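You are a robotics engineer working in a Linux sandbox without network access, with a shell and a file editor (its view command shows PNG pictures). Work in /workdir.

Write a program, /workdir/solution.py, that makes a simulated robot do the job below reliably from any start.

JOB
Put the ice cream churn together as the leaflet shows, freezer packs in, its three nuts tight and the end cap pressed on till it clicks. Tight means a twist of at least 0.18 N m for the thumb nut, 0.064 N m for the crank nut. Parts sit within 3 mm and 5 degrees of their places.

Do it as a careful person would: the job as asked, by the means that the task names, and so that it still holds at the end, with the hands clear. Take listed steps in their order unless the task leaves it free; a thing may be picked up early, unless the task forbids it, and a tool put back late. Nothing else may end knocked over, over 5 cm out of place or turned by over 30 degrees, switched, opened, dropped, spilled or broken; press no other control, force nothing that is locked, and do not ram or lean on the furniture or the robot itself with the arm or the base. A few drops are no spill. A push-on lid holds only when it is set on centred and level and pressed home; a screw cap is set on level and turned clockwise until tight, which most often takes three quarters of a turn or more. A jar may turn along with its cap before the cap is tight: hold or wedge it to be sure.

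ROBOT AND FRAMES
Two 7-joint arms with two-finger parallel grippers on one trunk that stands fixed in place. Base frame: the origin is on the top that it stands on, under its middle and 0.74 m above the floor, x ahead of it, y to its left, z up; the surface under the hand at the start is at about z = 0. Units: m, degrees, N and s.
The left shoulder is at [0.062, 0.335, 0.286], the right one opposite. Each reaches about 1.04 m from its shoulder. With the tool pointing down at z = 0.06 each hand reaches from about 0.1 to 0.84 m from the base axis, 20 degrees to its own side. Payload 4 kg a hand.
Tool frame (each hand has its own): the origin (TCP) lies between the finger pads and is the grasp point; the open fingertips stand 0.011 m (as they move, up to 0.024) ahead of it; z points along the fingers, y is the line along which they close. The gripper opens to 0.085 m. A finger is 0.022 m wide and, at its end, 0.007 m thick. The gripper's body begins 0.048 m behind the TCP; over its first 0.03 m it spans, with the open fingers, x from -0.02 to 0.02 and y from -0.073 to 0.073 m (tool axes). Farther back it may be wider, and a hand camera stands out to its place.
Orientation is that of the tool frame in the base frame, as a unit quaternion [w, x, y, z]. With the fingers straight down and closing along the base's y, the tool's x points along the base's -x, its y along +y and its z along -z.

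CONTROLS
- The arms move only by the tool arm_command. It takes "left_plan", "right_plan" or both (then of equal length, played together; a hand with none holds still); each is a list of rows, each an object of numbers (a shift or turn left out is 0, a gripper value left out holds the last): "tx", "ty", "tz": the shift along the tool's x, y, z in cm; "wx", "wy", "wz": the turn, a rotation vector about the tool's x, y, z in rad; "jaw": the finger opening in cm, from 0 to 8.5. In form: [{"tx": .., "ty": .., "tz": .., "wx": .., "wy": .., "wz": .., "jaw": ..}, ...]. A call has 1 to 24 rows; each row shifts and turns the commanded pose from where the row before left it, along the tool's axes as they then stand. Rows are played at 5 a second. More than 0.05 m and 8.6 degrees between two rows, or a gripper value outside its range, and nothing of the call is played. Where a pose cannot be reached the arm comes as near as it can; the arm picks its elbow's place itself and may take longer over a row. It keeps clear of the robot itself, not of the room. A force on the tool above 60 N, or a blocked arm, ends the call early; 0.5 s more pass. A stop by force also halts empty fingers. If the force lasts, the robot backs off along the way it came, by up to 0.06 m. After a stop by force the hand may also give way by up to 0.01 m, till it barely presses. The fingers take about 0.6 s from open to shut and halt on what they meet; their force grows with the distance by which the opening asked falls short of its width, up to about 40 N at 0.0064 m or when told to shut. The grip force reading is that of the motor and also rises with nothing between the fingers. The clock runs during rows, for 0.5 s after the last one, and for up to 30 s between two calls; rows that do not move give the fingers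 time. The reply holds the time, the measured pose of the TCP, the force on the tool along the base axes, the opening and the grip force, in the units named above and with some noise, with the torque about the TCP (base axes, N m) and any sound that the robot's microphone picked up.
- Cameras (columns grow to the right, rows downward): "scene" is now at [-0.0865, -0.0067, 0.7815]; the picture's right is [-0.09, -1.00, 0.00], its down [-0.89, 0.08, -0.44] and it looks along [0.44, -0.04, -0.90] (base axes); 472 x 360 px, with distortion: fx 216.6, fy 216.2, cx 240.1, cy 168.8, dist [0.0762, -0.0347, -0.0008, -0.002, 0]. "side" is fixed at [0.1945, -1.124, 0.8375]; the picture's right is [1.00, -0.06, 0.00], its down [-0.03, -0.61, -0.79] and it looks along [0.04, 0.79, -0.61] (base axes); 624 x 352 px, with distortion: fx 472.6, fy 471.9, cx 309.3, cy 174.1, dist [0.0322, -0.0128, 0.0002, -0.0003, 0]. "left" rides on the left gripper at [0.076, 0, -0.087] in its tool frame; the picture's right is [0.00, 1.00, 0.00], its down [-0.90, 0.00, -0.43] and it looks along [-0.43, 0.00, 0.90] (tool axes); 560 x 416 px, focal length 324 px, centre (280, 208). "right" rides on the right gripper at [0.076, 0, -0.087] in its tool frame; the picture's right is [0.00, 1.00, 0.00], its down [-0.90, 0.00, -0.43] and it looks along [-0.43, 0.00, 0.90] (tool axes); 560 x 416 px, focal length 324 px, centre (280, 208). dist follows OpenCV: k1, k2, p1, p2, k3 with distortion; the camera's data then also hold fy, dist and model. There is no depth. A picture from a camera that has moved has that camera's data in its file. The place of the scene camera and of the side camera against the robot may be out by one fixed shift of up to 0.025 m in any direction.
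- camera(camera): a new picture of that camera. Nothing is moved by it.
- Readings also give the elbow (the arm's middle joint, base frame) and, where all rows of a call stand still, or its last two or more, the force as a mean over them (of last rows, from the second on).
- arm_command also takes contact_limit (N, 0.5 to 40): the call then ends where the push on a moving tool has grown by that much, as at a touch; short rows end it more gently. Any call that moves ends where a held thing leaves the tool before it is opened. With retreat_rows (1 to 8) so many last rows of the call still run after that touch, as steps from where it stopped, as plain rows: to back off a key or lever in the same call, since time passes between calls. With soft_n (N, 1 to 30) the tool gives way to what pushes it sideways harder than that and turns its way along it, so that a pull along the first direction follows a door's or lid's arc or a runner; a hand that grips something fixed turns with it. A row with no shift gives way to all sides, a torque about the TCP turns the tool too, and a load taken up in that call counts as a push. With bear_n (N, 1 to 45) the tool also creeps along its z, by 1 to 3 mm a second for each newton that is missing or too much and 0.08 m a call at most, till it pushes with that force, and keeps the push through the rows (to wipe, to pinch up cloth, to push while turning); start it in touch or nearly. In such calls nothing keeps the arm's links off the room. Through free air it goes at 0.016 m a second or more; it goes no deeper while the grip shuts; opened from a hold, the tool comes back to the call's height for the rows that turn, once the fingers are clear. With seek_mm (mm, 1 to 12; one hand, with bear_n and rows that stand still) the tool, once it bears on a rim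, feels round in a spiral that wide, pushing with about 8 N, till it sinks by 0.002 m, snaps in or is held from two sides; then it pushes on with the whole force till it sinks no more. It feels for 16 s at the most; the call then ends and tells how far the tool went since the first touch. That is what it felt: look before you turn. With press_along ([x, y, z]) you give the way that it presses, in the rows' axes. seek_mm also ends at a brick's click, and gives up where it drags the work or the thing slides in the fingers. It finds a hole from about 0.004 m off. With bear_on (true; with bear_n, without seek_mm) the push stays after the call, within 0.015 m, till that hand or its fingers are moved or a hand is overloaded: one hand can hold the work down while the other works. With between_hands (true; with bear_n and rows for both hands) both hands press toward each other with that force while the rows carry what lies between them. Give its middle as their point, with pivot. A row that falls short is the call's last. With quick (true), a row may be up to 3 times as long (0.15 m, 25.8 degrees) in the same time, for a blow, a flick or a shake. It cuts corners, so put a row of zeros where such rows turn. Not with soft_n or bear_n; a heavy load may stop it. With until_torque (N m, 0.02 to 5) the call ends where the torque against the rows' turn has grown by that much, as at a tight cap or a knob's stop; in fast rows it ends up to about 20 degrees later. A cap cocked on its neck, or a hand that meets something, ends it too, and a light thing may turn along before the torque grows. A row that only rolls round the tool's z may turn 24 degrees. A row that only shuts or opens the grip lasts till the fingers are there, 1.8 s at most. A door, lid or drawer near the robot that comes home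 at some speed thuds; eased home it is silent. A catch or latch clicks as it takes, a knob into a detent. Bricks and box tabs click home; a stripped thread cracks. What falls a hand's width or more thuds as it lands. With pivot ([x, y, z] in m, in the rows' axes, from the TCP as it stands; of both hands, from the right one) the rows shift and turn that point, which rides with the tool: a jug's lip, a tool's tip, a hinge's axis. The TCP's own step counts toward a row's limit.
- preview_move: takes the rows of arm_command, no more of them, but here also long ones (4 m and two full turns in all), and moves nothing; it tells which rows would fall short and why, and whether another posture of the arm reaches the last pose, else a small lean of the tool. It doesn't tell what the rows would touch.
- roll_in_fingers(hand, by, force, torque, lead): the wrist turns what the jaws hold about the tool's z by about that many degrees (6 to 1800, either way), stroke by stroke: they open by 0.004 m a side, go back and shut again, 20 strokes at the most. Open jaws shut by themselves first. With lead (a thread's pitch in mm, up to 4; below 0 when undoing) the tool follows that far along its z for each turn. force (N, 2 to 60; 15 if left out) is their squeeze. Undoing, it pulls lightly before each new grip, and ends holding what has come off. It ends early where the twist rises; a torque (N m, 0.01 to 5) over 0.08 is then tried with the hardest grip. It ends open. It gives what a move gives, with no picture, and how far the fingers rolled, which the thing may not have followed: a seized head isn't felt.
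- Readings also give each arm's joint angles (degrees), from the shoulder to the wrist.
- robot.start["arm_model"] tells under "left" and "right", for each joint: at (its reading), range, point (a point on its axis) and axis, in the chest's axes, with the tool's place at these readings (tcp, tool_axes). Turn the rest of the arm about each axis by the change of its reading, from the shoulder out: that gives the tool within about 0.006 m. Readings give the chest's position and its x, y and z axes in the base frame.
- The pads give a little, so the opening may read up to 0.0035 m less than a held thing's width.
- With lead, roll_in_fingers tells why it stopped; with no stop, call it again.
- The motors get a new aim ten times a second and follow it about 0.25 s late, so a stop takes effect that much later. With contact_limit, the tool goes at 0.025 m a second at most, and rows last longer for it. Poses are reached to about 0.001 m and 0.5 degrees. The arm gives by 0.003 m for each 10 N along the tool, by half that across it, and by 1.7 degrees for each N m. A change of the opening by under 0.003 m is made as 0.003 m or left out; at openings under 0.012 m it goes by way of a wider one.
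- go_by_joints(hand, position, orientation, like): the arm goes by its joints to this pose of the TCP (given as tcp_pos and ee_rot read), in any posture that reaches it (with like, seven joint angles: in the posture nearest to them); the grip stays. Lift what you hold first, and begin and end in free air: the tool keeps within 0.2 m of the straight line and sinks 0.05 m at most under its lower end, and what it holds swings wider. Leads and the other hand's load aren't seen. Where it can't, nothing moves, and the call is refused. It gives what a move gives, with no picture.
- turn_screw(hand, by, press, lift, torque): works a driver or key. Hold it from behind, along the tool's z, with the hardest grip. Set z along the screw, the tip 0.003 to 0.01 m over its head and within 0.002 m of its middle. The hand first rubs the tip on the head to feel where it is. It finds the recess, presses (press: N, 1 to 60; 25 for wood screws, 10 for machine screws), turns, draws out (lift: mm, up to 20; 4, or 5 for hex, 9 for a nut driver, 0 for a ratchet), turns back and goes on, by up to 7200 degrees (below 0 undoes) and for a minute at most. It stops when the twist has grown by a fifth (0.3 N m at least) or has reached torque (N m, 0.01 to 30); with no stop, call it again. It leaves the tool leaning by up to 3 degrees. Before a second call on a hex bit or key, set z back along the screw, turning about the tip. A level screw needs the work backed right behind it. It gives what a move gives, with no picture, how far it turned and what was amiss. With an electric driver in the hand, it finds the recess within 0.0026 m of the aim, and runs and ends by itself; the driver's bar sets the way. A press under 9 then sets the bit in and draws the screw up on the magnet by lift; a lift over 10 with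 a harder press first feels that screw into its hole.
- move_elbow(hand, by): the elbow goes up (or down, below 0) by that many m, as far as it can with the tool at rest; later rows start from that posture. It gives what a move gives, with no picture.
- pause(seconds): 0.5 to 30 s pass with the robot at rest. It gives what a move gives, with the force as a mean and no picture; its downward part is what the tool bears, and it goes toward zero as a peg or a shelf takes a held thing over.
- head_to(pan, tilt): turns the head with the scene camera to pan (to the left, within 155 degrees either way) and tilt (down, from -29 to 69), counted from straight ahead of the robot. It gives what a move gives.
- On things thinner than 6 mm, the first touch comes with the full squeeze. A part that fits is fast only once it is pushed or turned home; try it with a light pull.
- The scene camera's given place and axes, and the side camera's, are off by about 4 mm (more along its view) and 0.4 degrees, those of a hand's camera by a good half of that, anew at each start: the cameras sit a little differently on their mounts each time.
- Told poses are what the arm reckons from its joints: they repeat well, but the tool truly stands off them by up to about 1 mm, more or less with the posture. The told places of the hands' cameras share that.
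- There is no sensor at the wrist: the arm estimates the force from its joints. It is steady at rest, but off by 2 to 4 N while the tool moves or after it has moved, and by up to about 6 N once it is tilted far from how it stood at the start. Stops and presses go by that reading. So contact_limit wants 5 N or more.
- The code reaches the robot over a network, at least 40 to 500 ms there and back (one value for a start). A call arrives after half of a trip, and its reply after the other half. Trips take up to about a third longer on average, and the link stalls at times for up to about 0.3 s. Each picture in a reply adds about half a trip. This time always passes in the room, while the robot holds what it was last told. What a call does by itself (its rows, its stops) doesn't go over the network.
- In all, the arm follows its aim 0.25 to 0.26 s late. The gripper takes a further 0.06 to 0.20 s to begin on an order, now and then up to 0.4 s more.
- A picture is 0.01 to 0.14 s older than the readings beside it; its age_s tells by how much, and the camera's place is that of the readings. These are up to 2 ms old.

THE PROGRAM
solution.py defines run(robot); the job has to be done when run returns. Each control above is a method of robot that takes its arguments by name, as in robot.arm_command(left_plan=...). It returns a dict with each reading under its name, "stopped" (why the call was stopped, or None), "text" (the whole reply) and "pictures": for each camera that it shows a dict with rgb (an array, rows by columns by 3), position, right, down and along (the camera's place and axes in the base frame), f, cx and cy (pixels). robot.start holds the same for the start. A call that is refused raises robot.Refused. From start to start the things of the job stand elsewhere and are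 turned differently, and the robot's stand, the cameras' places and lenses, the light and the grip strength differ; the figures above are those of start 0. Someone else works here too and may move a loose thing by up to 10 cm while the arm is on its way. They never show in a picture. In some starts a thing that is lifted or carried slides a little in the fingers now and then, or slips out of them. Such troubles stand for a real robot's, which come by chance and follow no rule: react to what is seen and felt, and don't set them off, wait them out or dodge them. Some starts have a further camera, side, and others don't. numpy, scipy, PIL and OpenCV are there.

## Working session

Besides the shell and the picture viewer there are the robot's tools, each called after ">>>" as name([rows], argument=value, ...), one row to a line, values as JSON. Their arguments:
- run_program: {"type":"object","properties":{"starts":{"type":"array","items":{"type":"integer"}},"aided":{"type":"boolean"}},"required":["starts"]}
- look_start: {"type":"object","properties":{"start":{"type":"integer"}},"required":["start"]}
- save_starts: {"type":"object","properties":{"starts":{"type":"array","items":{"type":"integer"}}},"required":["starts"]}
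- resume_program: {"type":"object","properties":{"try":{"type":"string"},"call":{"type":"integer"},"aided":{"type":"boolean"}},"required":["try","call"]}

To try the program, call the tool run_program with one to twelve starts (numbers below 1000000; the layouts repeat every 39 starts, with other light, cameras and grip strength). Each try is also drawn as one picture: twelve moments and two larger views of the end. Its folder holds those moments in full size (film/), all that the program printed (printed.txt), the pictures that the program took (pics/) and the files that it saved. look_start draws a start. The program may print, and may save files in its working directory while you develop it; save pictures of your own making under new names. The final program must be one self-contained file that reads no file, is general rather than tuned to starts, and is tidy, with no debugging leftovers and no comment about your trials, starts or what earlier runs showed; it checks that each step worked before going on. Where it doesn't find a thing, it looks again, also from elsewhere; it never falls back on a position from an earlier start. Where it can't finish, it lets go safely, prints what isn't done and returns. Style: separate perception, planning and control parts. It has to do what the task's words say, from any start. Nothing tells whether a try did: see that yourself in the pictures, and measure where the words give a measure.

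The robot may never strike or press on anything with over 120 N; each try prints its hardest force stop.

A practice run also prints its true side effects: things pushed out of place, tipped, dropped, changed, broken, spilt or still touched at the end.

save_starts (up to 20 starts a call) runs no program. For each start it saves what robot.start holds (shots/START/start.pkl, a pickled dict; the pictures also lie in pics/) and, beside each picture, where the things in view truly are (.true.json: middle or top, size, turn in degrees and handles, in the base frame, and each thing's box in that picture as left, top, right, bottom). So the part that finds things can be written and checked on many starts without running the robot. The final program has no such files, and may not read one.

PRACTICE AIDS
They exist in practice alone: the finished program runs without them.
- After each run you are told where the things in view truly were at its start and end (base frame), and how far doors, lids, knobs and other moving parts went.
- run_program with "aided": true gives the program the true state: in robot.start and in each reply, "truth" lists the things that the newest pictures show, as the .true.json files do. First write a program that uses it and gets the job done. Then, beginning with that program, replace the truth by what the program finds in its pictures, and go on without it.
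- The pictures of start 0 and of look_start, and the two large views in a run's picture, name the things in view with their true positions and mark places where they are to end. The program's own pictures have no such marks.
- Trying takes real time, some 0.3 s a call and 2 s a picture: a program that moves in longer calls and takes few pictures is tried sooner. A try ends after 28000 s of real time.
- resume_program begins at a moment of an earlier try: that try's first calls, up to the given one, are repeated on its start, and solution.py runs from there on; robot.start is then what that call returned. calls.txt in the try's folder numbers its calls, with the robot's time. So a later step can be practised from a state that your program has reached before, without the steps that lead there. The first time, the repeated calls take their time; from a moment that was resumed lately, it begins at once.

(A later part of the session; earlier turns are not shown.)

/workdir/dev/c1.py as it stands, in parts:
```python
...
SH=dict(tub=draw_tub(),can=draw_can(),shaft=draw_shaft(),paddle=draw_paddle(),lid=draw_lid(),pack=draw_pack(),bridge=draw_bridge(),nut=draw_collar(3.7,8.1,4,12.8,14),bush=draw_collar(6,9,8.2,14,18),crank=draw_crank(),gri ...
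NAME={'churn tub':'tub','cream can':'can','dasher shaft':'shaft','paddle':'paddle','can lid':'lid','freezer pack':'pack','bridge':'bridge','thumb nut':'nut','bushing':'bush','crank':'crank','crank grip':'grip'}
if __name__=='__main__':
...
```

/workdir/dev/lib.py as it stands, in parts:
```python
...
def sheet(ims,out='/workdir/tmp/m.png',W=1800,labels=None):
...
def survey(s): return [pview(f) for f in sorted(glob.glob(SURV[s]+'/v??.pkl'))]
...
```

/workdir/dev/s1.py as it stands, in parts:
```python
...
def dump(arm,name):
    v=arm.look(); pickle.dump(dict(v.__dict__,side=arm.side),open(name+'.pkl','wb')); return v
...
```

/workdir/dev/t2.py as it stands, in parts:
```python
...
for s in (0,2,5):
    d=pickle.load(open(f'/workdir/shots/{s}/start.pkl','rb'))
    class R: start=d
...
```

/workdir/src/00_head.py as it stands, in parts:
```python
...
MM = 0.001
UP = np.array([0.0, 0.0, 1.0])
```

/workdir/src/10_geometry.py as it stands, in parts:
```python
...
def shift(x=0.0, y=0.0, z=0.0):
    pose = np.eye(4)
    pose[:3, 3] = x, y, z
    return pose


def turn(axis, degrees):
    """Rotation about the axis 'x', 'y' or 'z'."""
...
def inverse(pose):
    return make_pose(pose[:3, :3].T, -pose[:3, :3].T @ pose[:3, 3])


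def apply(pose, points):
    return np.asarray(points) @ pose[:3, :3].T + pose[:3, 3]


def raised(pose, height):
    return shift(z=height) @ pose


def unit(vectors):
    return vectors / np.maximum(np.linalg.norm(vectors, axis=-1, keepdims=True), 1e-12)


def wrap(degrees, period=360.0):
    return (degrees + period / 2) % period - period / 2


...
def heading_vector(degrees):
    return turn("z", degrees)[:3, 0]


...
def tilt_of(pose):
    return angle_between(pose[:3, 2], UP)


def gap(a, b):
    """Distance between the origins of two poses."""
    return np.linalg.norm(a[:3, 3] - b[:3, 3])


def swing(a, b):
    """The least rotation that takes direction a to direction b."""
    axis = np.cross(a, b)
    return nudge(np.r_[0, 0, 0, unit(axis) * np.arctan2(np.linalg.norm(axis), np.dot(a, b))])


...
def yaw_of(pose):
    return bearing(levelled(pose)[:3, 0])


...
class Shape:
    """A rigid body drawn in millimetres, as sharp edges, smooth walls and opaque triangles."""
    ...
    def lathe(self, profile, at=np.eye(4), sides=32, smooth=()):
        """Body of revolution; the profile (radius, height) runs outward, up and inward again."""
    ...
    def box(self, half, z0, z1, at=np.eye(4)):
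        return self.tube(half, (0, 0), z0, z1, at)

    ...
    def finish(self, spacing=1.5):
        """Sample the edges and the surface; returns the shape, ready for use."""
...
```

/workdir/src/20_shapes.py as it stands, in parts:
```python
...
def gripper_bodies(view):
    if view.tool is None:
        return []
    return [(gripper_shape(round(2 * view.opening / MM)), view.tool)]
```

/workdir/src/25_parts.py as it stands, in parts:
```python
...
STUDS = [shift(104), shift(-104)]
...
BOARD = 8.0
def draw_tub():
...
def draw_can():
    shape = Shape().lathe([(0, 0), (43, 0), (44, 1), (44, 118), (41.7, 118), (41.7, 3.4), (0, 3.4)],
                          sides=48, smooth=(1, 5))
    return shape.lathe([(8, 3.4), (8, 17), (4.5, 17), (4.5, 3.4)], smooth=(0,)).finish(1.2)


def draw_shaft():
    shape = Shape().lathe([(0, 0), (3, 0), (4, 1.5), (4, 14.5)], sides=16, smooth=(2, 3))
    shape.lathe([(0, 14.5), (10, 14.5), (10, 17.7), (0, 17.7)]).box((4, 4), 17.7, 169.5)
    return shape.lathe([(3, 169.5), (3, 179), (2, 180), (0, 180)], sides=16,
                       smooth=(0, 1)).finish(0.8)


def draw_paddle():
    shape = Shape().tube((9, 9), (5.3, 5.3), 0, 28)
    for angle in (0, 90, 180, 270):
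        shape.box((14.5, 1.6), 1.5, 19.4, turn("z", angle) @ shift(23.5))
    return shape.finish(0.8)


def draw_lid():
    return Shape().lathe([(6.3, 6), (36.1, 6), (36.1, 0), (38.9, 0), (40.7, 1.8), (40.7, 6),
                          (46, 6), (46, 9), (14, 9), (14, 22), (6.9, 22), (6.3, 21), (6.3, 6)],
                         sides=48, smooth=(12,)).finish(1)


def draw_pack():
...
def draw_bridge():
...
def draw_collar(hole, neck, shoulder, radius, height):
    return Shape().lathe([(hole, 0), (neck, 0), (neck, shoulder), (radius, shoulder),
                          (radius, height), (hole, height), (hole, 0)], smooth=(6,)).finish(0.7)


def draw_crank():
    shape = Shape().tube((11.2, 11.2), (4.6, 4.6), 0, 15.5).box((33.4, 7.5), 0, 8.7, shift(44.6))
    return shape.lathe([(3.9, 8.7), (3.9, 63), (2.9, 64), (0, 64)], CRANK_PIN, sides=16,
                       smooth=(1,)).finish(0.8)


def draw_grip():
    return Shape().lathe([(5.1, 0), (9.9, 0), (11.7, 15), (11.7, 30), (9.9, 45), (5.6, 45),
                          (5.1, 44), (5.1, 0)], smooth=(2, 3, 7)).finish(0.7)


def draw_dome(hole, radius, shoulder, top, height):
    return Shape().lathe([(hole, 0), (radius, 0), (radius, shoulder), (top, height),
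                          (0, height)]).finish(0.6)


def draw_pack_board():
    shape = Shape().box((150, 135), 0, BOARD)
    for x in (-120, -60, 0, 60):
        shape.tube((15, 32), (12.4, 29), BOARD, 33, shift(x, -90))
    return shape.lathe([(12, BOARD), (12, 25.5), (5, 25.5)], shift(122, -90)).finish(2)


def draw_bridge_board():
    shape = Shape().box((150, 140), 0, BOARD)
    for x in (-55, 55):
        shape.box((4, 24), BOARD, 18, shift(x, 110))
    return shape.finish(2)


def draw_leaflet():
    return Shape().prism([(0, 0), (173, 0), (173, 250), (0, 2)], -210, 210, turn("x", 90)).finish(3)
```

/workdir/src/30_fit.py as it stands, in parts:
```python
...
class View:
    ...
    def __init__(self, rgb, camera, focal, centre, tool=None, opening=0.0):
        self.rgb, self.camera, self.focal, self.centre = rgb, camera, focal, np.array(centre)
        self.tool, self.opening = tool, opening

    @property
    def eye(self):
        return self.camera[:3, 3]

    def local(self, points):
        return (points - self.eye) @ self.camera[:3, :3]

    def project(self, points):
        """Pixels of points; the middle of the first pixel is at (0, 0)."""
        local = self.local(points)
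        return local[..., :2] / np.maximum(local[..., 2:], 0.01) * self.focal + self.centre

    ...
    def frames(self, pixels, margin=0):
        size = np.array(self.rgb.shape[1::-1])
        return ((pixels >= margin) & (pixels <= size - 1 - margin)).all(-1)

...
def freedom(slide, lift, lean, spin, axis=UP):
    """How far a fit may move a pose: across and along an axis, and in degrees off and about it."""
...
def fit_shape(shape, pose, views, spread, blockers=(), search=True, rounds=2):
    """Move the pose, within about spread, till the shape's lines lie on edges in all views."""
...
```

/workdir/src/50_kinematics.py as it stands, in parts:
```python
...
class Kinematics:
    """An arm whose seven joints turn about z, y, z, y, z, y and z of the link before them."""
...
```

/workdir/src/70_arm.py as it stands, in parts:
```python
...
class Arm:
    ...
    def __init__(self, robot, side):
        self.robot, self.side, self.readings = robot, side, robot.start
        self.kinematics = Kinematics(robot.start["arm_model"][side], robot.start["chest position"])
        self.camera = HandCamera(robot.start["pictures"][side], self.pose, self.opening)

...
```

View /workdir/tmp/m.png

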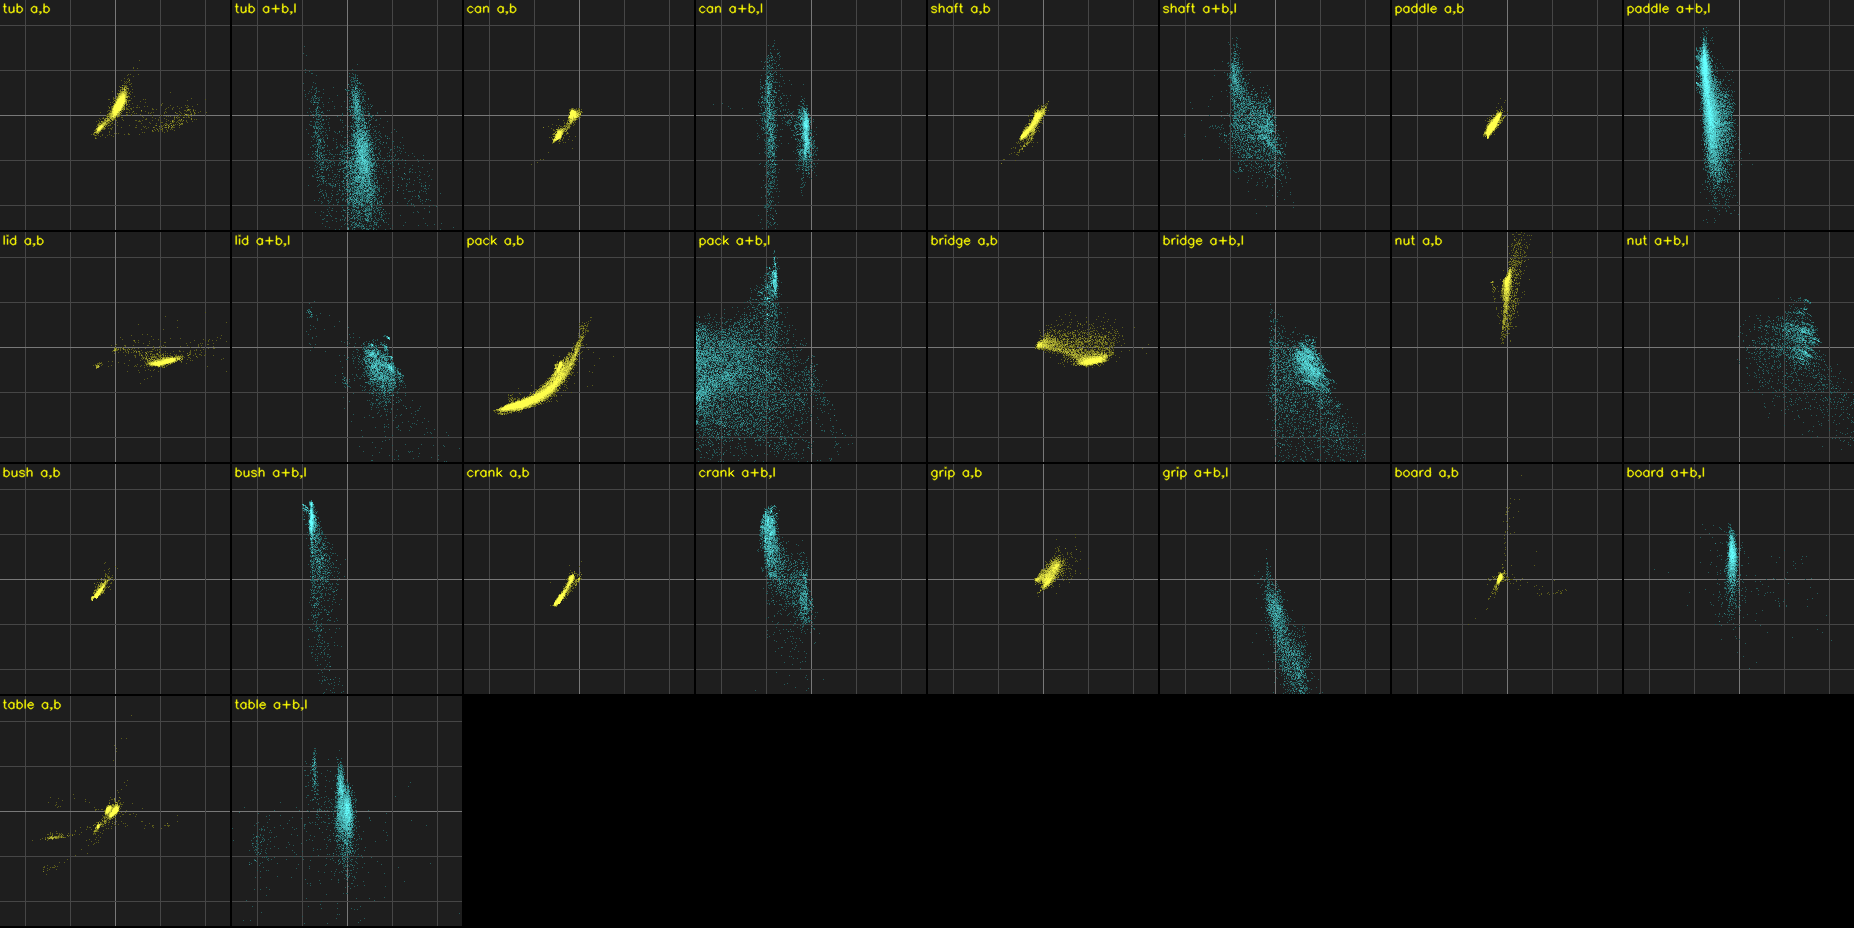

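```bash
cd /workdir; cat >> src/25_parts.py <<'E'


def draw_lugs():
    shape = Shape()
    for stud in STUDS:
        shape.box((11, 12.8), 120, 125.5, stud).lathe([(9.1, 125.5), (9.1, 149.5)], stud)
    return shape.finish(3)


@dataclass(frozen=True)
class Hold:
    """A place to grip a part (mm): the fingers close along one of the azimuths about its z."""

    point: tuple
    width: float
    depth: float
    azimuths: tuple = tuple(range(0, 360, 15))
    final: bool = True


@dataclass(eq=False)
class Kind:
    """A sort of thing: how it looks, how it may lie and where it is gripped.

    turns is the order of its symmetry about z (0 if round), patch the piece of it that has the
    colour, and perches the heights, besides table and board, at which it may be laid out.
    """

    name: str
    shape: Shape
    colour: str
    turns: int = 0
    count: int = 1
    rests: tuple = ()
    holds: tuple = ()
    patch: Shape = None
    perches: tuple = ()
    loose: bool = True

    def __post_init__(self):
        self.patch = self.patch or self.shape
        self.rests = (np.eye(4), *self.rests)


ON_SIDE, ON_END, OVER = turn("x", 90), turn("y", 90), turn("x", 180)
TUMBLED = (turn("x", 45), ON_SIDE, OVER)
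SQUARE, ACROSS, ALONG = (0, 90, 180, 270), (90, 270), (0, 180)

TUB = Kind("tub", draw_tub(), "red", 2, patch=draw_lugs())
CAN = Kind("can", draw_can(), "grey", holds=(Hold((42.85, 0, 108), 3, 10, ALONG),),
           patch=Shape().lathe([(44, 117), (44, 118)]).finish(3))
SHAFT = Kind("shaft", draw_shaft(), "grey", 4, rests=(turn("x", 92),), perches=(11,),
             holds=(Hold((0, 0, 160), 8, 10, SQUARE),))
PADDLE = Kind("paddle", draw_paddle(), "grey", 4, 3, (OVER,), (Hold((0, 0, 24), 18, 3.5, SQUARE),))
LID = Kind("lid", draw_lid(), "red", rests=(turn("x", 160),), holds=(Hold((0, 0, 16), 28, 5.5),))
PACK = Kind("freezer pack", draw_pack(), "blue", 2, 4,
            (ON_SIDE, ON_END, turn("x", 45), turn("y", 45)),
            (Hold((0, 0, 103), 16.9, 6), Hold((0, 0, 68), 54, 8, ALONG, False),
             Hold((0, 0, 68), 20.8, 8, ACROSS, False)),
            Shape().box((27, 10.4), 0, 95.8).finish(3))
BRIDGE = Kind("bridge", draw_bridge(), "red", 2, perches=(18,),
              holds=(Hold((0, 0, 4), 38, 6, ACROSS),))
THUMB_NUT = Kind("thumb nut", draw_collar(3.7, 8.1, 4, 12.8, 14), "yellow", 0, 2, TUMBLED,
                 (Hold((0, 0, 9), 26, 6.5),))
BUSHING = Kind("bushing", draw_collar(6, 9, 8.2, 14, 18), "grey", 0, 1, TUMBLED,
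               (Hold((0, 0, 13.5), 28, 4),))
CRANK = Kind("crank", draw_crank(), "grey", 1, rests=(turn("x", 92), turn("x", -92)),
             holds=(Hold((0, 0, 9), 22.4, 6.5, ACROSS),))
GRIP = Kind("crank grip", draw_grip(), "brown", rests=(ON_SIDE,), holds=(Hold((0, 0, 27), 23.4, 9),))
CRANK_NUT = Kind("crank nut", draw_dome(3, 12.5, 15, 10.5, 21), "green", 0, 1, TUMBLED,
                 (Hold((0, 0, 9), 25, 6.5),))
CAP = Kind("end cap", draw_dome(3, 8.7, 11.4, 6, 14.5), "black", 0, 1, TUMBLED,
           (Hold((0, 0, 7), 17.4, 5),))
PACK_BOARD = Kind("pack board", draw_pack_board(), "plywood", 1, loose=False)
BRIDGE_BOARD = Kind("bridge board", draw_bridge_board(), "plywood", 1, loose=False)
LEAFLET = Kind("leaflet", draw_leaflet(), "grey", 1, loose=False)
BOARDS = (PACK_BOARD, BRIDGE_BOARD)
E
cat > src/40_find.py <<'E'


# ======================================================================================
# Perception: finding things by colour, outline and edges
# ======================================================================================

def ramp(values, start, end):
    return np.clip((values - start) / (end - start), 0, 1)


COLOURS = {
    "wood": lambda a, b, light: ramp(a, -0.07, -0.03) * ramp(a, 0.2, 0.1) * ramp(abs(b), 0.2, 0.1),
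    "plywood": lambda a, b, light: ramp(a - b, -0.04, -0.075) * ramp(np.hypot(a, b), 0.2, 0.14),
    "grey": lambda a, b, light: (ramp(a + b, -0.14, -0.28) * ramp(a + b, -0.75, -0.6)
                                 * ramp(light, -0.9, -0.5)),
    "black": lambda a, b, light: (ramp(a + b, -0.05, -0.2) * ramp(a + b, -0.9, -0.7)
                                  * ramp(light, -0.25, -0.6)),
    "brown": lambda a, b, light: ramp(a + b, -0.15, -0.03) * ramp(light, -0.25, -0.6),
    "red": lambda a, b, light: ramp(a - b, 0.2, 0.4),
    "yellow": lambda a, b, light: ramp(b - a, 0.22, 0.42) * ramp(a, -0.3, -0.2),
    "green": lambda a, b, light: ramp(a, -0.25, -0.45) * ramp(b - 0.25 * a, -0.08, 0.02),
    "blue": lambda a, b, light: ramp(a + b, -0.5, -0.75) * ramp(b - 0.25 * a, -0.16, -0.24),
    "teal": lambda a, b, light: ramp(a, -0.35, -0.5) * ramp(abs(b - 0.25 * a + 0.13), 0.09, 0.05),
}


def tones(rgb):
    """Red against green, green against blue and brightness, all as logarithms."""
    logs = np.log(cv2.GaussianBlur(rgb.astype(np.float32), (0, 0), 0.6) + 4)
    return cv2.transform(logs, np.float32([[1, -1, 0], [0, 1, -1], [1 / 3, 1 / 3, 1 / 3]]))


def table_tint(views):
    """The commonest warm tint in pictures of the table, which sets a camera's white balance."""
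    tints = np.concatenate([tones(view.rgb)[::4, ::4, :2].reshape(-1, 2) for view in views])
    counts, a, b = np.histogram2d(*tints.T, bins=50, range=[(0.1, 0.45), (0.1, 0.45)])
    row, column = np.unravel_index(cv2.GaussianBlur(counts, (0, 0), 2).argmax(), counts.shape)
    return np.median(tints[np.linalg.norm(tints - [a[row], b[column]], axis=1) < 0.04], axis=0)


@lru_cache(maxsize=60)
def colour_map(view, colour):
    """How much each pixel of a view has a colour, from 0 to 1, measured against the table."""
    a, b, light = cv2.split(tones(view.rgb) - np.float32([*view.tint, 0]))
    wood = np.hypot(a + 0.04, b) < 0.1
    light -= np.median(light[wood] if wood.mean() > 0.02 else light)
    return COLOURS[colour](a, b, light).astype(np.float32)


def fill_hulls(size, outlines):
    mask = np.zeros(size, np.uint8)
    for outline in outlines:
        corners = (np.clip(outline, -2000, 2000) * 16).astype(np.int32)
        cv2.fillConvexPoly(mask, cv2.convexHull(corners), 1, shift=4)
    return mask


def silhouette(view, hulls, grow=0):
    """Mask of convex point sets in a view."""
    ahead = [hull for hull in hulls if view.local(hull)[:, 2].max() > 0.02]
    mask = fill_hulls(view.rgb.shape[:2], [view.project(hull) for hull in ahead])
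    return cv2.dilate(mask, np.ones((2 * grow + 1, 2 * grow + 1), np.uint8))


def hulls_of(shape, pose):
    return [apply(pose, hull) for hull in shape.hulls]


class Grid:
    """Square cells in a level plane about a middle point; columns run along x and rows along y."""

    def __init__(self, middle, half, cell):
        counts = np.ceil(np.broadcast_to(half, 2) / cell).astype(int)
        self.cell, self.size = cell, tuple(2 * counts[::-1] + 1)
        self.corner = np.array(middle, float) - np.r_[counts * cell, 0]

    def point(self, row, column):
        return self.corner + np.array([column, row, 0]) * self.cell

    def peak(self, values):
        return self.point(*np.unravel_index(values.argmax(), values.shape))

    def sample(self, view, image):
        """The image of a view, laid onto the plane."""
        rays = view.camera[:3, :3].T @ np.c_[np.eye(3)[:, :2] * self.cell, self.corner - view.eye]
        mapping = np.r_[rays[:2] * view.focal + np.outer(view.centre, rays[2]), rays[2:]]
        return cv2.warpPerspective(image, mapping, self.size[::-1],
                                   flags=cv2.INTER_LINEAR | cv2.WARP_INVERSE_MAP)

    def shadow(self, hulls, eye):
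        """The cells that convex point sets cover as seen from the eye."""
        rays = [hull - eye for hull in hulls]
        cast = [eye + ray * (self.corner[2] - eye[2]) / np.minimum(ray[:, 2:], -0.02)
                for ray in rays]
        return fill_hulls(self.size, [(hull - self.corner)[:, :2] / self.cell for hull in cast])


class Evidence:
    """Where a colour shows in some views, leaving out what is taken up by known bodies."""

    def __init__(self, colour, views, hulls):
        self.views = list(views)
        self.open = {view: 1 - silhouette(view, hulls + view.robot, 2).astype(np.float32)
                     for view in views}
        self.colour = {view: colour_map(view, colour) * self.open[view] for view in views}

    def share(self, grid):
        """For each cell, the share of the views that show the colour there."""
        seen = sum(grid.sample(view, self.open[view]) for view in self.views)
        return sum(grid.sample(view, self.colour[view]) for view in self.views) / (seen + 0.3)

    def best_views(self, points, count):
        """The nearest views among those that show most of the points."""
        def merit(view):
            pixels = view.project(points)
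            column, row = pixels[view.frames(pixels)].astype(int).T
            distance = np.linalg.norm(points.mean(0) - view.eye)
            return self.open[view][row, column].sum() / len(points) / distance
        merits = {view: merit(view) for view in self.views}
        ranked = sorted(self.views, key=merits.get, reverse=True)
        return [view for view in ranked[:count] if merits[view] > 0.15 * merits[ranked[0]]]

    def match(self, patch, pose, views):
        """How well a patch is filled with the colour, less how much of it spills round the patch."""
        totals = np.zeros((2, 2))
        for view in views:
            inside = silhouette(view, hulls_of(patch, pose))
            near, far = (cv2.dilate(inside, np.ones((n, n), np.uint8)) for n in (3, 9))
            for total, mask in zip(totals, (inside > 0, far > near)):
                total += self.colour[view][mask].sum(), self.open[view][mask].sum()
        filled, spilt = totals[:, 0] / (totals[:, 1] + 15)
        return filled - spilt


@dataclass(eq=False)
class Thing:
    kind: Kind
    pose: np.ndarray
    views: list = field(default_factory=list)
    score: float = 0.0

    @property
    def body(self):
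        return self.kind.shape, self.pose

    @property
    def middle(self):
        return apply(self.pose, self.kind.shape.middle)


@lru_cache(maxsize=None)
def attitudes(kind):
    """The rotations in which a kind is looked for."""
    step = 15 if kind.shape.radius < 0.08 else 6
    found = []
    for rest in kind.rests:
        period = 360 if abs(rest[2, 2]) < 0.999 else 360 // kind.turns if kind.turns else 1
        found += [turn("z", yaw) @ rest for yaw in range(0, period, step if kind.turns else 20)]
    return found


def lowest(shape, pose):
    return apply(pose, shape.corners)[:, 2].min()


def set_on(shape, pose, level):
    return raised(pose, level - lowest(shape, pose))


def guess_poses(kind, evidence, spot, level):
    """Poses near a spot, best first, in which the kind's outline covers the most of its colour."""
    patch = kind.patch
    slack = 0.01 + 0.8 * np.linalg.norm((patch.high - patch.low)[:2]) / 2
    cell = np.clip(patch.radius / 25, 0.8 * MM, 4 * MM)
    views = evidence.best_views(spot + 0.5 * np.r_[np.eye(3), -np.eye(3)] * min(slack, 0.05), 3)
    if not views:
        return []
    stamp = Grid(spot, 1.2 * patch.radius, cell)
    window = Grid(spot, 1.2 * patch.radius + slack, cell)
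    fields = [window.sample(view, evidence.colour[view] - 0.4 * evidence.open[view])
              for view in views]
    guesses = []
    for attitude in attitudes(kind):
        pose = shift(*(spot - apply(attitude, patch.middle))) @ attitude
        pose = set_on(kind.shape, pose, level)
        hulls = hulls_of(patch, pose)
        votes = sum(cv2.matchTemplate(values, stamp.shadow(hulls, view.eye).astype(np.float32),
                                      cv2.TM_CCORR) for view, values in zip(views, fields))
        offset = window.peak(votes) - stamp.corner
        guesses.append((votes.max(), shift(*offset) @ pose))
    return [pose for _, pose in sorted(guesses, key=lambda guess: -guess[0])]
E
python - <<'E'
import re
p='/workdir/src/30_fit.py'; s=open(p).read()
s=s.replace("""        self.tool, self.opening = tool, opening
""","""        self.tool, self.opening = tool, opening
        self.tint, self.robot = None, []
""")
open(p,'w').write(s)
E
cd dev; cat > c3.py <<'E'
from lib import *
def prep(vs):
    for h in('left','right'):
        t=table_tint([v for v in vs if v.side==h])
        for v in vs:
            if v.side==h: v.tint=t
    return vs
if __name__=='__main__':
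    PAL=dict(wood=(90,60,30),plywood=(200,180,110),grey=(230,230,230),black=(255,0,255),brown=(255,120,0),red=(255,0,0),yellow=(255,255,0),green=(0,255,0),blue=(0,0,255),teal=(0,200,200))
    ims=[]
    for s,idx in((4,(0,8,11)),(9,(0,3,8)),(21,(2,3,9)),(38,(3,9,7)),(7,(1,9,10)),(29,(1,8,9))):
        vs=prep(survey(s)); print(s,vs[0].tint,vs[-1].tint)
        for i in idx[:2]:
            v=vs[i]; im=np.zeros(v.rgb.shape,np.float32)
            for c,col in PAL.items():
                m=colour_map(v,c)[...,None]; im=im*(1-m)+m*np.array(col)
            ims.append(cv2.resize(im.astype(np.uint8),None,fx=.83,fy=.83,interpolation=cv2.INTER_AREA))
    sheet(ims,W=1900)
E
python c3.py
```

```text
4 [0.2023 0.2133] [0.1492 0.1929]
9 [0.143  0.1649] [0.2005 0.2025]
21 [0.268  0.3116] [0.2536 0.2856]
38 [0.2435 0.2399] [0.2816 0.2898]
7 [0.2028 0.2342] [0.1525 0.1872]
29 [0.265  0.2417] [0.265  0.2587]
```

View /workdir/tmp/m.png

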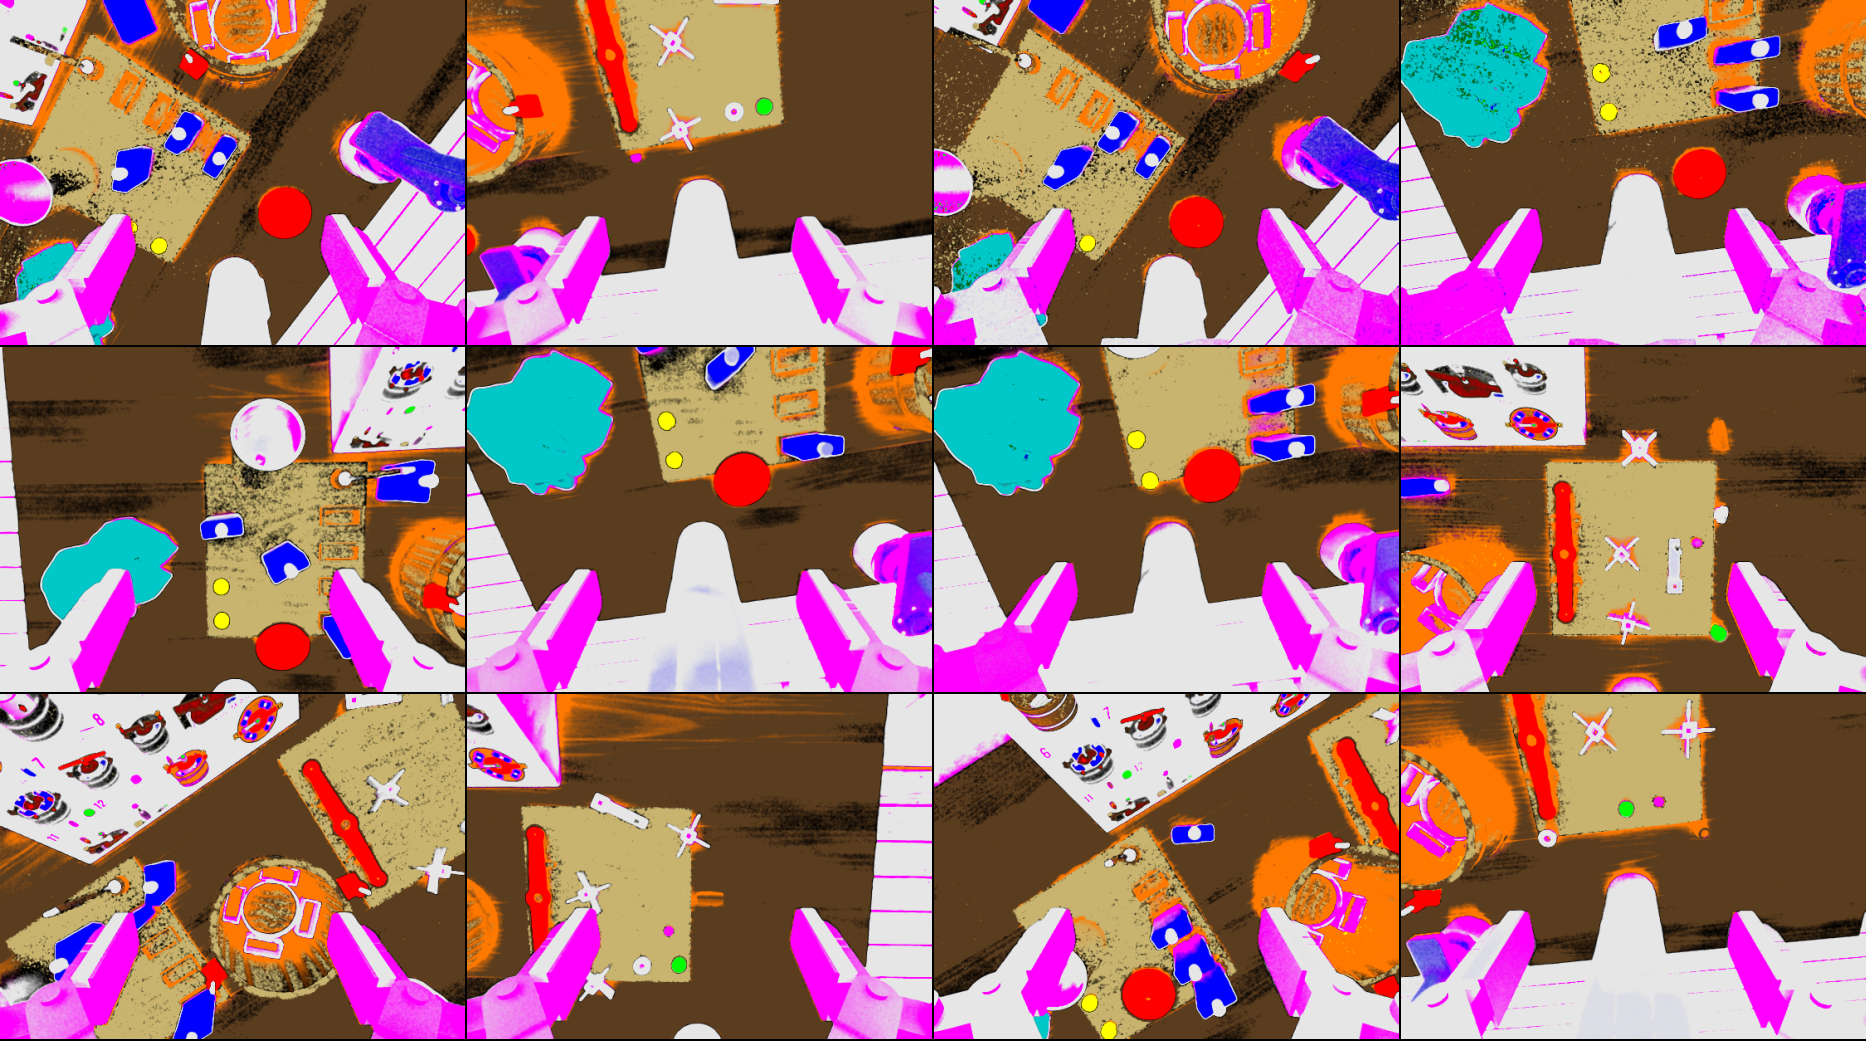

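```bash
cd /workdir; python - <<'E'
p='/workdir/src/40_find.py'; s=open(p).read()
a=s.index('COLOURS = {'); b=s.index('def tones')
s=s[:a]+'''def neutral(a, b):
    return ramp(a + b, -0.14, -0.28) * ramp(a + b, -0.8, -0.65)


COLOURS = {
    "wood": lambda a, b, light, dip: ramp(np.hypot(a + 0.03, b), 0.2, 0.13),
    "plywood": lambda a, b, light, dip: ramp(a - b, -0.035, -0.07) * ramp(np.hypot(a, b), 0.2, 0.14),
    "grey": lambda a, b, light, dip: neutral(a, b),
    "pale": lambda a, b, light, dip: neutral(a, b) * ramp(light, -0.7, -0.3),
    "black": lambda a, b, light, dip: neutral(a - 0.08, b) * ramp(light, -0.2, -0.5)
    * ramp(dip, 0.15, 0.4),
    "brown": lambda a, b, light, dip: ramp(a + b, -0.15, -0.05) * ramp(dip, 0.15, 0.4),
    "red": lambda a, b, light, dip: ramp(a - b, 0.2, 0.4),
    "yellow": lambda a, b, light, dip: ramp(b - a, 0.22, 0.42) * ramp(a, -0.3, -0.2),
    "green": lambda a, b, light, dip: ramp(a, -0.25, -0.45) * ramp(b - 0.25 * a, -0.04, 0.06),
    "blue": lambda a, b, light, dip: ramp(a + b, -0.5, -0.75) * ramp(b - 0.25 * a, -0.16, -0.24),
    "teal": lambda a, b, light, dip: ramp(a, -0.35, -0.5) * ramp(abs(b - 0.25 * a + 0.11), 0.11, 0.07),
}


'''+s[b:]
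s=s.replace('''    return COLOURS[colour](a, b, light).astype(np.float32)''','''    width = int(0.035 * view.focal / max(view.eye[2] - 0.02, 0.1)) | 1
    dip = cv2.morphologyEx(light, cv2.MORPH_BLACKHAT, np.ones((width, width), np.uint8))
    return COLOURS[colour](a, b, light, dip).astype(np.float32)''')
s=s.replace('''in a view has a colour, from 0 to 1, measured against the table."""''','''XX''')
open(p,'w').write(s)
p='/workdir/src/25_parts.py'; s=open(p).read()
for k in('draw_shaft()','draw_paddle()','14, 18)','draw_crank()'): s=s.replace(k+', "grey"',k+', "pale"')
open(p,'w').write(s)
p='/workdir/src/20_shapes.py'; s=open(p).read()
s+='''

def rod(a, b, radius):
    """Corners of a convex body that holds a thick line."""
    ring = np.array([heading_vector(angle) for angle in range(0, 360, 30)]) * radius
    ring = ring @ swing(UP, unit(b - a))[:3, :3].T
    return np.r_[a + ring, b + ring]


POLE = (np.zeros(3), np.array([0, 0, 0.85]), 0.052)
'''
open(p,'w').write(s)
E
cat > src/45_scene.py <<'E'


class Scene:
    """What is known to be on the table."""

    MIDDLE, HALF = np.array([0.3, 0.0, 0.0]), np.array([0.42, 0.9])
    FOUND = 0.45

    def __init__(self):
        self.things = []
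        self.grid = Grid(self.MIDDLE, self.HALF, 3 * MM)
        self.table = np.ones(self.grid.size, np.uint8)

    def all_of(self, *kinds):
        return [thing for thing in self.things if thing.kind in kinds]

    def floor(self, points):
        """Height of the table or of a board under points."""
        heights = np.zeros(len(points))
        for board in self.all_of(*BOARDS):
            local = apply(inverse(board.pose), points)[:, :2]
            heights[(abs(local) < board.kind.shape.high[:2]).all(1)] = BOARD * MM
        return heights

    def solids(self, *without):
        """Convex point sets of all that stands on the table and the boards."""
        return [hull for thing in self.things if thing not in without
                for hull in hulls_of(*thing.body)[thing.kind in BOARDS:]]

    def outline_table(self, views):
        wood = Evidence("wood", views, []).share(self.grid) > 0.6
        wood = cv2.morphologyEx(wood.astype(np.uint8), cv2.MORPH_OPEN, np.ones((9, 9), np.uint8))
        self.table = fill_hulls(self.grid.size, [np.argwhere(wood)[:, ::-1]])

    def spots(self, kind, evidence, near, reach):
        """Likely places of a kind: where its colour shows from all sides at its height."""
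        patch = kind.patch
        size = np.sort(patch.high - patch.low)[1] if kind.patch is kind.shape else 0.03
        size = np.clip(size, 0.012, 0.2) / self.grid.cell
        heights = {round(apply(set_on(kind.shape, rest, 0.004), patch.middle)[2], 2)
                   for rest in kind.rests}
        allowed = self.table
        if near is not None:
            allowed = allowed & self.grid.shadow([rod(near * [1, 1, 0], near * [1, 1, 0] + MM * UP, reach)], 99 * UP)
        found = []
        for height in heights:
            grid = Grid(self.MIDDLE + height * UP, self.HALF, self.grid.cell)
            share = evidence.share(grid) ** 2
            blobs = cv2.GaussianBlur(share, (0, 0), size / 4)
            if kind.loose:
                blobs -= 0.7 * cv2.blur(share, (int(3 * size),) * 2)
            blobs *= allowed
            for _ in range(4):
                row, column = np.unravel_index(blobs.argmax(), blobs.shape)
                found.append((blobs[row, column], grid.point(row, column)))
                cv2.circle(blobs, (int(column), int(row)), int(size + 0.5 * patch.radius / grid.cell), 0, -1)
        found.sort(key=lambda spot: -spot[0])
        return [point for value, point in found[:5] if value > max(0.3 * found[0][0], 0.02)]

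    def blockers(self, thing):
        return [other.body for other in self.things
                if other is not thing and other.kind.loose and gap(other.pose, thing.pose) < 0.3]

    def judge(self, thing, pose, evidence, spread, search=True):
        fit = fit_shape(thing.kind.shape, pose, thing.views, spread, self.blockers(thing), search)
        match = evidence.match(thing.kind.patch, fit.pose, thing.views)
        return Thing(thing.kind, fit.pose, thing.views, np.sqrt(max(match, 0) * fit.support))

    def resting(self, kind, pose):
        """Poses near a given one in which a thing lies flat on the table, a board or its perch."""
        rest = max(kind.rests, key=lambda rest: self.likeness(kind, rest, pose))
        if self.likeness(kind, rest, pose) < np.cos(np.radians(25)) or 0.1 < abs(rest[2, 2]) < 0.9:
            return []
        down = self.underside(kind, rest, pose)
        pivot = shift(*apply(pose, kind.shape.middle))
        flat = pivot @ swing(pose[:3, :3] @ down, UP) @ inverse(pivot) @ pose
        around = pivot[:3, 3] + 0.005 * np.r_[np.eye(3), -np.eye(3)]
        levels = {*self.floor(around), *np.multiply(kind.perches, MM)} if kind.loose else {0}
        return [set_on(kind.shape, flat, level) for level in levels]

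    @staticmethod
    def underside(kind, rest, pose):
        """The direction in a thing that points up in a rest, of those alike by its symmetry."""
        step = 360 // kind.turns if kind.turns else 2
        ups = np.array([turn("z", angle)[:3, :3] @ rest[2, :3] for angle in range(0, 360, step)])
        return ups[(ups @ pose[2, :3]).argmax()]

    def likeness(self, kind, rest, pose):
        return self.underside(kind, rest, pose) @ pose[2, :3]

    def refine(self, thing, evidence, slack=4 * MM):
        """The thing at the pose that fits its views best; lying flat is preferred to leaning."""
        kind = thing.kind
        lean = np.clip(0.3 / kind.shape.radius, 2, 12)
        spin = min(lean, 8) if kind.turns or tilt_of(thing.pose) > 10 else 0.01
        free = self.judge(thing, thing.pose, evidence, freedom(slack, slack, lean, spin))
        options = [free] if kind.loose and kind is not TUB else []
        for start in (thing.pose, free.pose):
            for pose in self.resting(kind, start):
                flat = self.judge(thing, pose, evidence, freedom(slack, 0.1 * MM, 0.01, spin))
                flat.score += 0.02
                options.append(flat)
        return max(options, key=lambda option: option.score)

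    def find(self, kind, views, near=None, reach=0.13):
        """The best sighting of a thing of a kind that is not yet known, or None."""
        evidence = Evidence(kind.colour, views, self.solids())
        guesses = []
        for spot in self.spots(kind, evidence, near, reach):
            level = self.floor(spot[None])[0] * kind.loose
            poses = guess_poses(kind, evidence, spot, level)
            if poses and not kind.loose:
                poses = guess_poses(kind, evidence, apply(poses[0], kind.patch.middle), level)
            kept = []
            for pose in poses:
                if sum(abs(pose[2, 2] - other[2, 2]) + abs(pose[2, 0] - other[2, 0]) < 0.1 for other in kept) < 2:
                    kept.append(pose)
            for pose in kept[:6]:
                seen = evidence.best_views(apply(pose, kind.patch.surface[::20]), 3)
                if seen:
                    guesses.append(Thing(kind, pose, seen, evidence.match(kind.patch, pose, seen)))
        guesses.sort(key=lambda guess: -guess.score)
        slack = np.clip(kind.shape.radius / 15, 3 * MM, 8 * MM)
        sightings = [self.refine(guess, evidence, slack) for guess in guesses[:5]
                     if guess.score > 0.5 * guesses[0].score]
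        self.debug = sorted(sightings, key=lambda t: -t.score)
        best = max(sightings, key=lambda thing: thing.score, default=None)
        return best
E
cd dev; cat > f1.py <<'E'
from c3 import *
KN={'churn tub':TUB,'cream can':CAN,'dasher shaft':SHAFT,'paddle':PADDLE,'can lid':LID,'freezer pack':PACK,'bridge':BRIDGE,'thumb nut':THUMB_NUT,'bushing':BUSHING,'crank':CRANK,'crank grip':GRIP}
def robot_hulls(s,v):
    d=pickle.load(open(f'/workdir/shots/{s}/start.pkl','rb')); H=[rod(*POLE)]
    for h in('left','right'):
        K=Kinematics(d['arm_model'][h],d['chest position']); H.append(rod(K.shoulder*[1,1,0],K.shoulder+[0,0,.06],0.056))
    return H+[h for b in gripper_bodies(v) for h in hulls_of(*b)]
def load(s):
    vs=prep(survey(s))
    for v in vs: v.robot=robot_hulls(s,v)
    return vs
def cmp(s,t):
    T=[x for x in ALLT[s] if KN[x['name']] is t.kind]
    if not T: return ''
    x=min(T,key=lambda x:np.linalg.norm(t.middle-x['centre'])); e=(t.middle-x['centre'])*1000
    tl=x['tilt']; ye=wrap(yaw_of(t.pose)-x['yaw'],360/t.kind.turns) if t.kind.turns and tl<20 else 0
    bad=np.linalg.norm(e)>4 or abs(tilt_of(t.pose)-tl)>8 or abs(ye)>5
    if t.kind is THUMB_NUT and np.linalg.norm(e)>30: return ''
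    return f"{'BAD' if bad else 'ok'} e{e.round(1)} tilt{tl} ye{ye:.0f}"
if __name__=='__main__':
    verbose='-v' in sys.argv
    for s in [int(a) for a in sys.argv[1:] if a!='-v'] or sorted(SURV):
        vs=load(s); sc=Scene(); t00=time.time(); sc.outline_table(vs); low=[]
        for kind in(TUB,LEAFLET,PACK_BOARD,BRIDGE_BOARD,CAN,PACK,LID,BRIDGE,SHAFT,THUMB_NUT,CRANK_NUT,PADDLE,CRANK,BUSHING,GRIP,CAP):
            for i in range(kind.count):
                t0=time.time(); t=sc.find(kind,vs)
                if t is None: print(s,kind.name,'NONE'); continue
                sc.things.append(t); c=cmp(s,t); low.append(f'{t.score:.2f}'[1:])
                if verbose or 'BAD' in c or t.score<0.45: print(s,kind.name,t.middle.round(3),f'tilt {tilt_of(t.pose):.0f} yaw {yaw_of(t.pose):.0f}',c,[round(float(x.score),2) for x in sc.debug],f'{time.time()-t0:.1f}s')
        print(s,f'{time.time()-t00:.0f}s',*low)
        pickle.dump([(t.kind.name,t.pose) for t in sc.things],open(f'/workdir/tmp/found{s}.pkl','wb'))
E
python f1.py 21 -v
```

```text
21 tub [ 0.3   -0.034  0.084] tilt 0 yaw 87 ok e[ 1.1  0.3 -0. ] tilt0 ye0 [0.72, 0.72, 0.72, 0.36, 0.29] 1.0s
21 leaflet [0.25  0.786 0.125] tilt 0 yaw 90  [0.66, 0.65, 0.58, 0.58] 1.1s
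21 pack board [0.341 0.24  0.016] tilt 0 yaw 0  [0.65, 0.53, 0.52, 0.45] 1.5s
21 bridge board [ 0.339 -0.324  0.009] tilt 0 yaw 0  [0.74, 0.71, 0.63, 0.63] 1.3s
21 can [0.502 0.286 0.065] tilt 10 yaw 0 ok e[ 1.4  0.6 -0.6] tilt11 ye0 [0.79] 0.1s
21 freezer pack [0.34  0.254 0.063] tilt 0 yaw 119 ok e[ 1.   0.3 -0.2] tilt0 ye-0 [0.69, 0.69, 0.69, 0.69, 0.67] 1.3s
21 freezer pack [0.454 0.072 0.055] tilt 0 yaw -6 ok e[ 0.2 -0.1 -0.3] tilt0 ye0 [0.67, 0.67, 0.67, 0.67, 0.67] 1.3s
21 freezer pack [0.395 0.345 0.063] tilt 0 yaw 96 ok e[ 0.8  0.7 -0.2] tilt0 ye0 [0.66, 0.66, 0.66, 0.66, 0.66] 1.3s
21 freezer pack [0.221 0.15  0.063] tilt 0 yaw 89 ok e[ 0.8 -0.1 -0.2] tilt0 ye-1 [0.71, 0.7, 0.7, 0.7, 0.7] 1.1s
21 lid [0.173 0.245 0.015] tilt 8 yaw -0 ok e[ 1.2  0.4 -2.4] tilt8 ye0 [0.88, 0.54, 0.5] 0.4s
21 bridge [ 0.34  -0.216  0.022] tilt 0 yaw 0 ok e[-0.3 -1.   0. ] tilt0 ye0 [0.75, 0.75, 0.75, 0.74, 0.74] 0.9s
21 shaft [ 0.521 -0.154  0.003] tilt 90 yaw 7 BAD e[  59.4 -304.1  -98.4] tilt0 ye7 [0.54, 0.52, 0.41, 0.26, 0.02] 1.2s
21 thumb nut [0.286 0.351 0.015] tilt 0 yaw 0  [0.82, 0.82, 0.82, 0.66, 0.66] 0.5s
21 thumb nut [0.226 0.351 0.015] tilt 0 yaw 0 ok e[ 0.7  0.8 -0. ] tilt0 ye0 [0.81, 0.81, 0.71, 0.65, 0.65] 0.4s
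21 crank nut [ 0.282 -0.463  0.011] tilt 180 yaw 165  [0.71, 0.71, 0.61, 0.6, 0.6] 0.5s
21 paddle [ 0.55  -0.122  0.014] tilt 0 yaw 72 BAD e[151.1 171.9  -8. ] tilt0 ye-18 [0.21, 0.21, 0.17, 0.16, 0.16] 0.4s
21 paddle [-0.103 -0.228  0.014] tilt 180 yaw -22 BAD e[-281.5   75.9   -6. ] tilt13 ye28 [0.21, 0.18, 0.17, 0.17, 0.16] 0.4s
21 paddle [0.649 0.093 0.014] tilt 0 yaw 81 BAD e[249.7 386.6  -8. ] tilt0 ye-9 [0.18, 0.18, 0.17, 0.16, 0.16] 0.4s
21 crank [0.013 0.737 0.011] tilt 92 yaw -90 BAD e[-306.3 1133.7  -29.4] tilt0 ye-90 [0.28, 0.26] 0.8s
21 bushing [ 0.286 -0.399  0.017] tilt 0 yaw -0 BAD e[  4.3 -68.8   0. ] tilt0 ye0 [0.59, 0.55, 0.53, 0.53, 0.45] 0.4s
21 crank grip [ 0.205 -0.476  0.012] tilt 90 yaw -87 BAD e[  8.    1.7 -11.3] tilt0 ye0 [0.51, 0.49, 0.48, 0.48, 0.42] 0.6s
21 end cap [ 0.327 -0.446  0.015] tilt 0 yaw 0  [0.74, 0.64, 0.64, 0.63, 0.63] 0.5s
21 17s .72 .66 .65 .74 .79 .69 .67 .66 .71 .88 .75 .54 .82 .81 .71 .21 .21 .18 .28 .59 .51 .74
```

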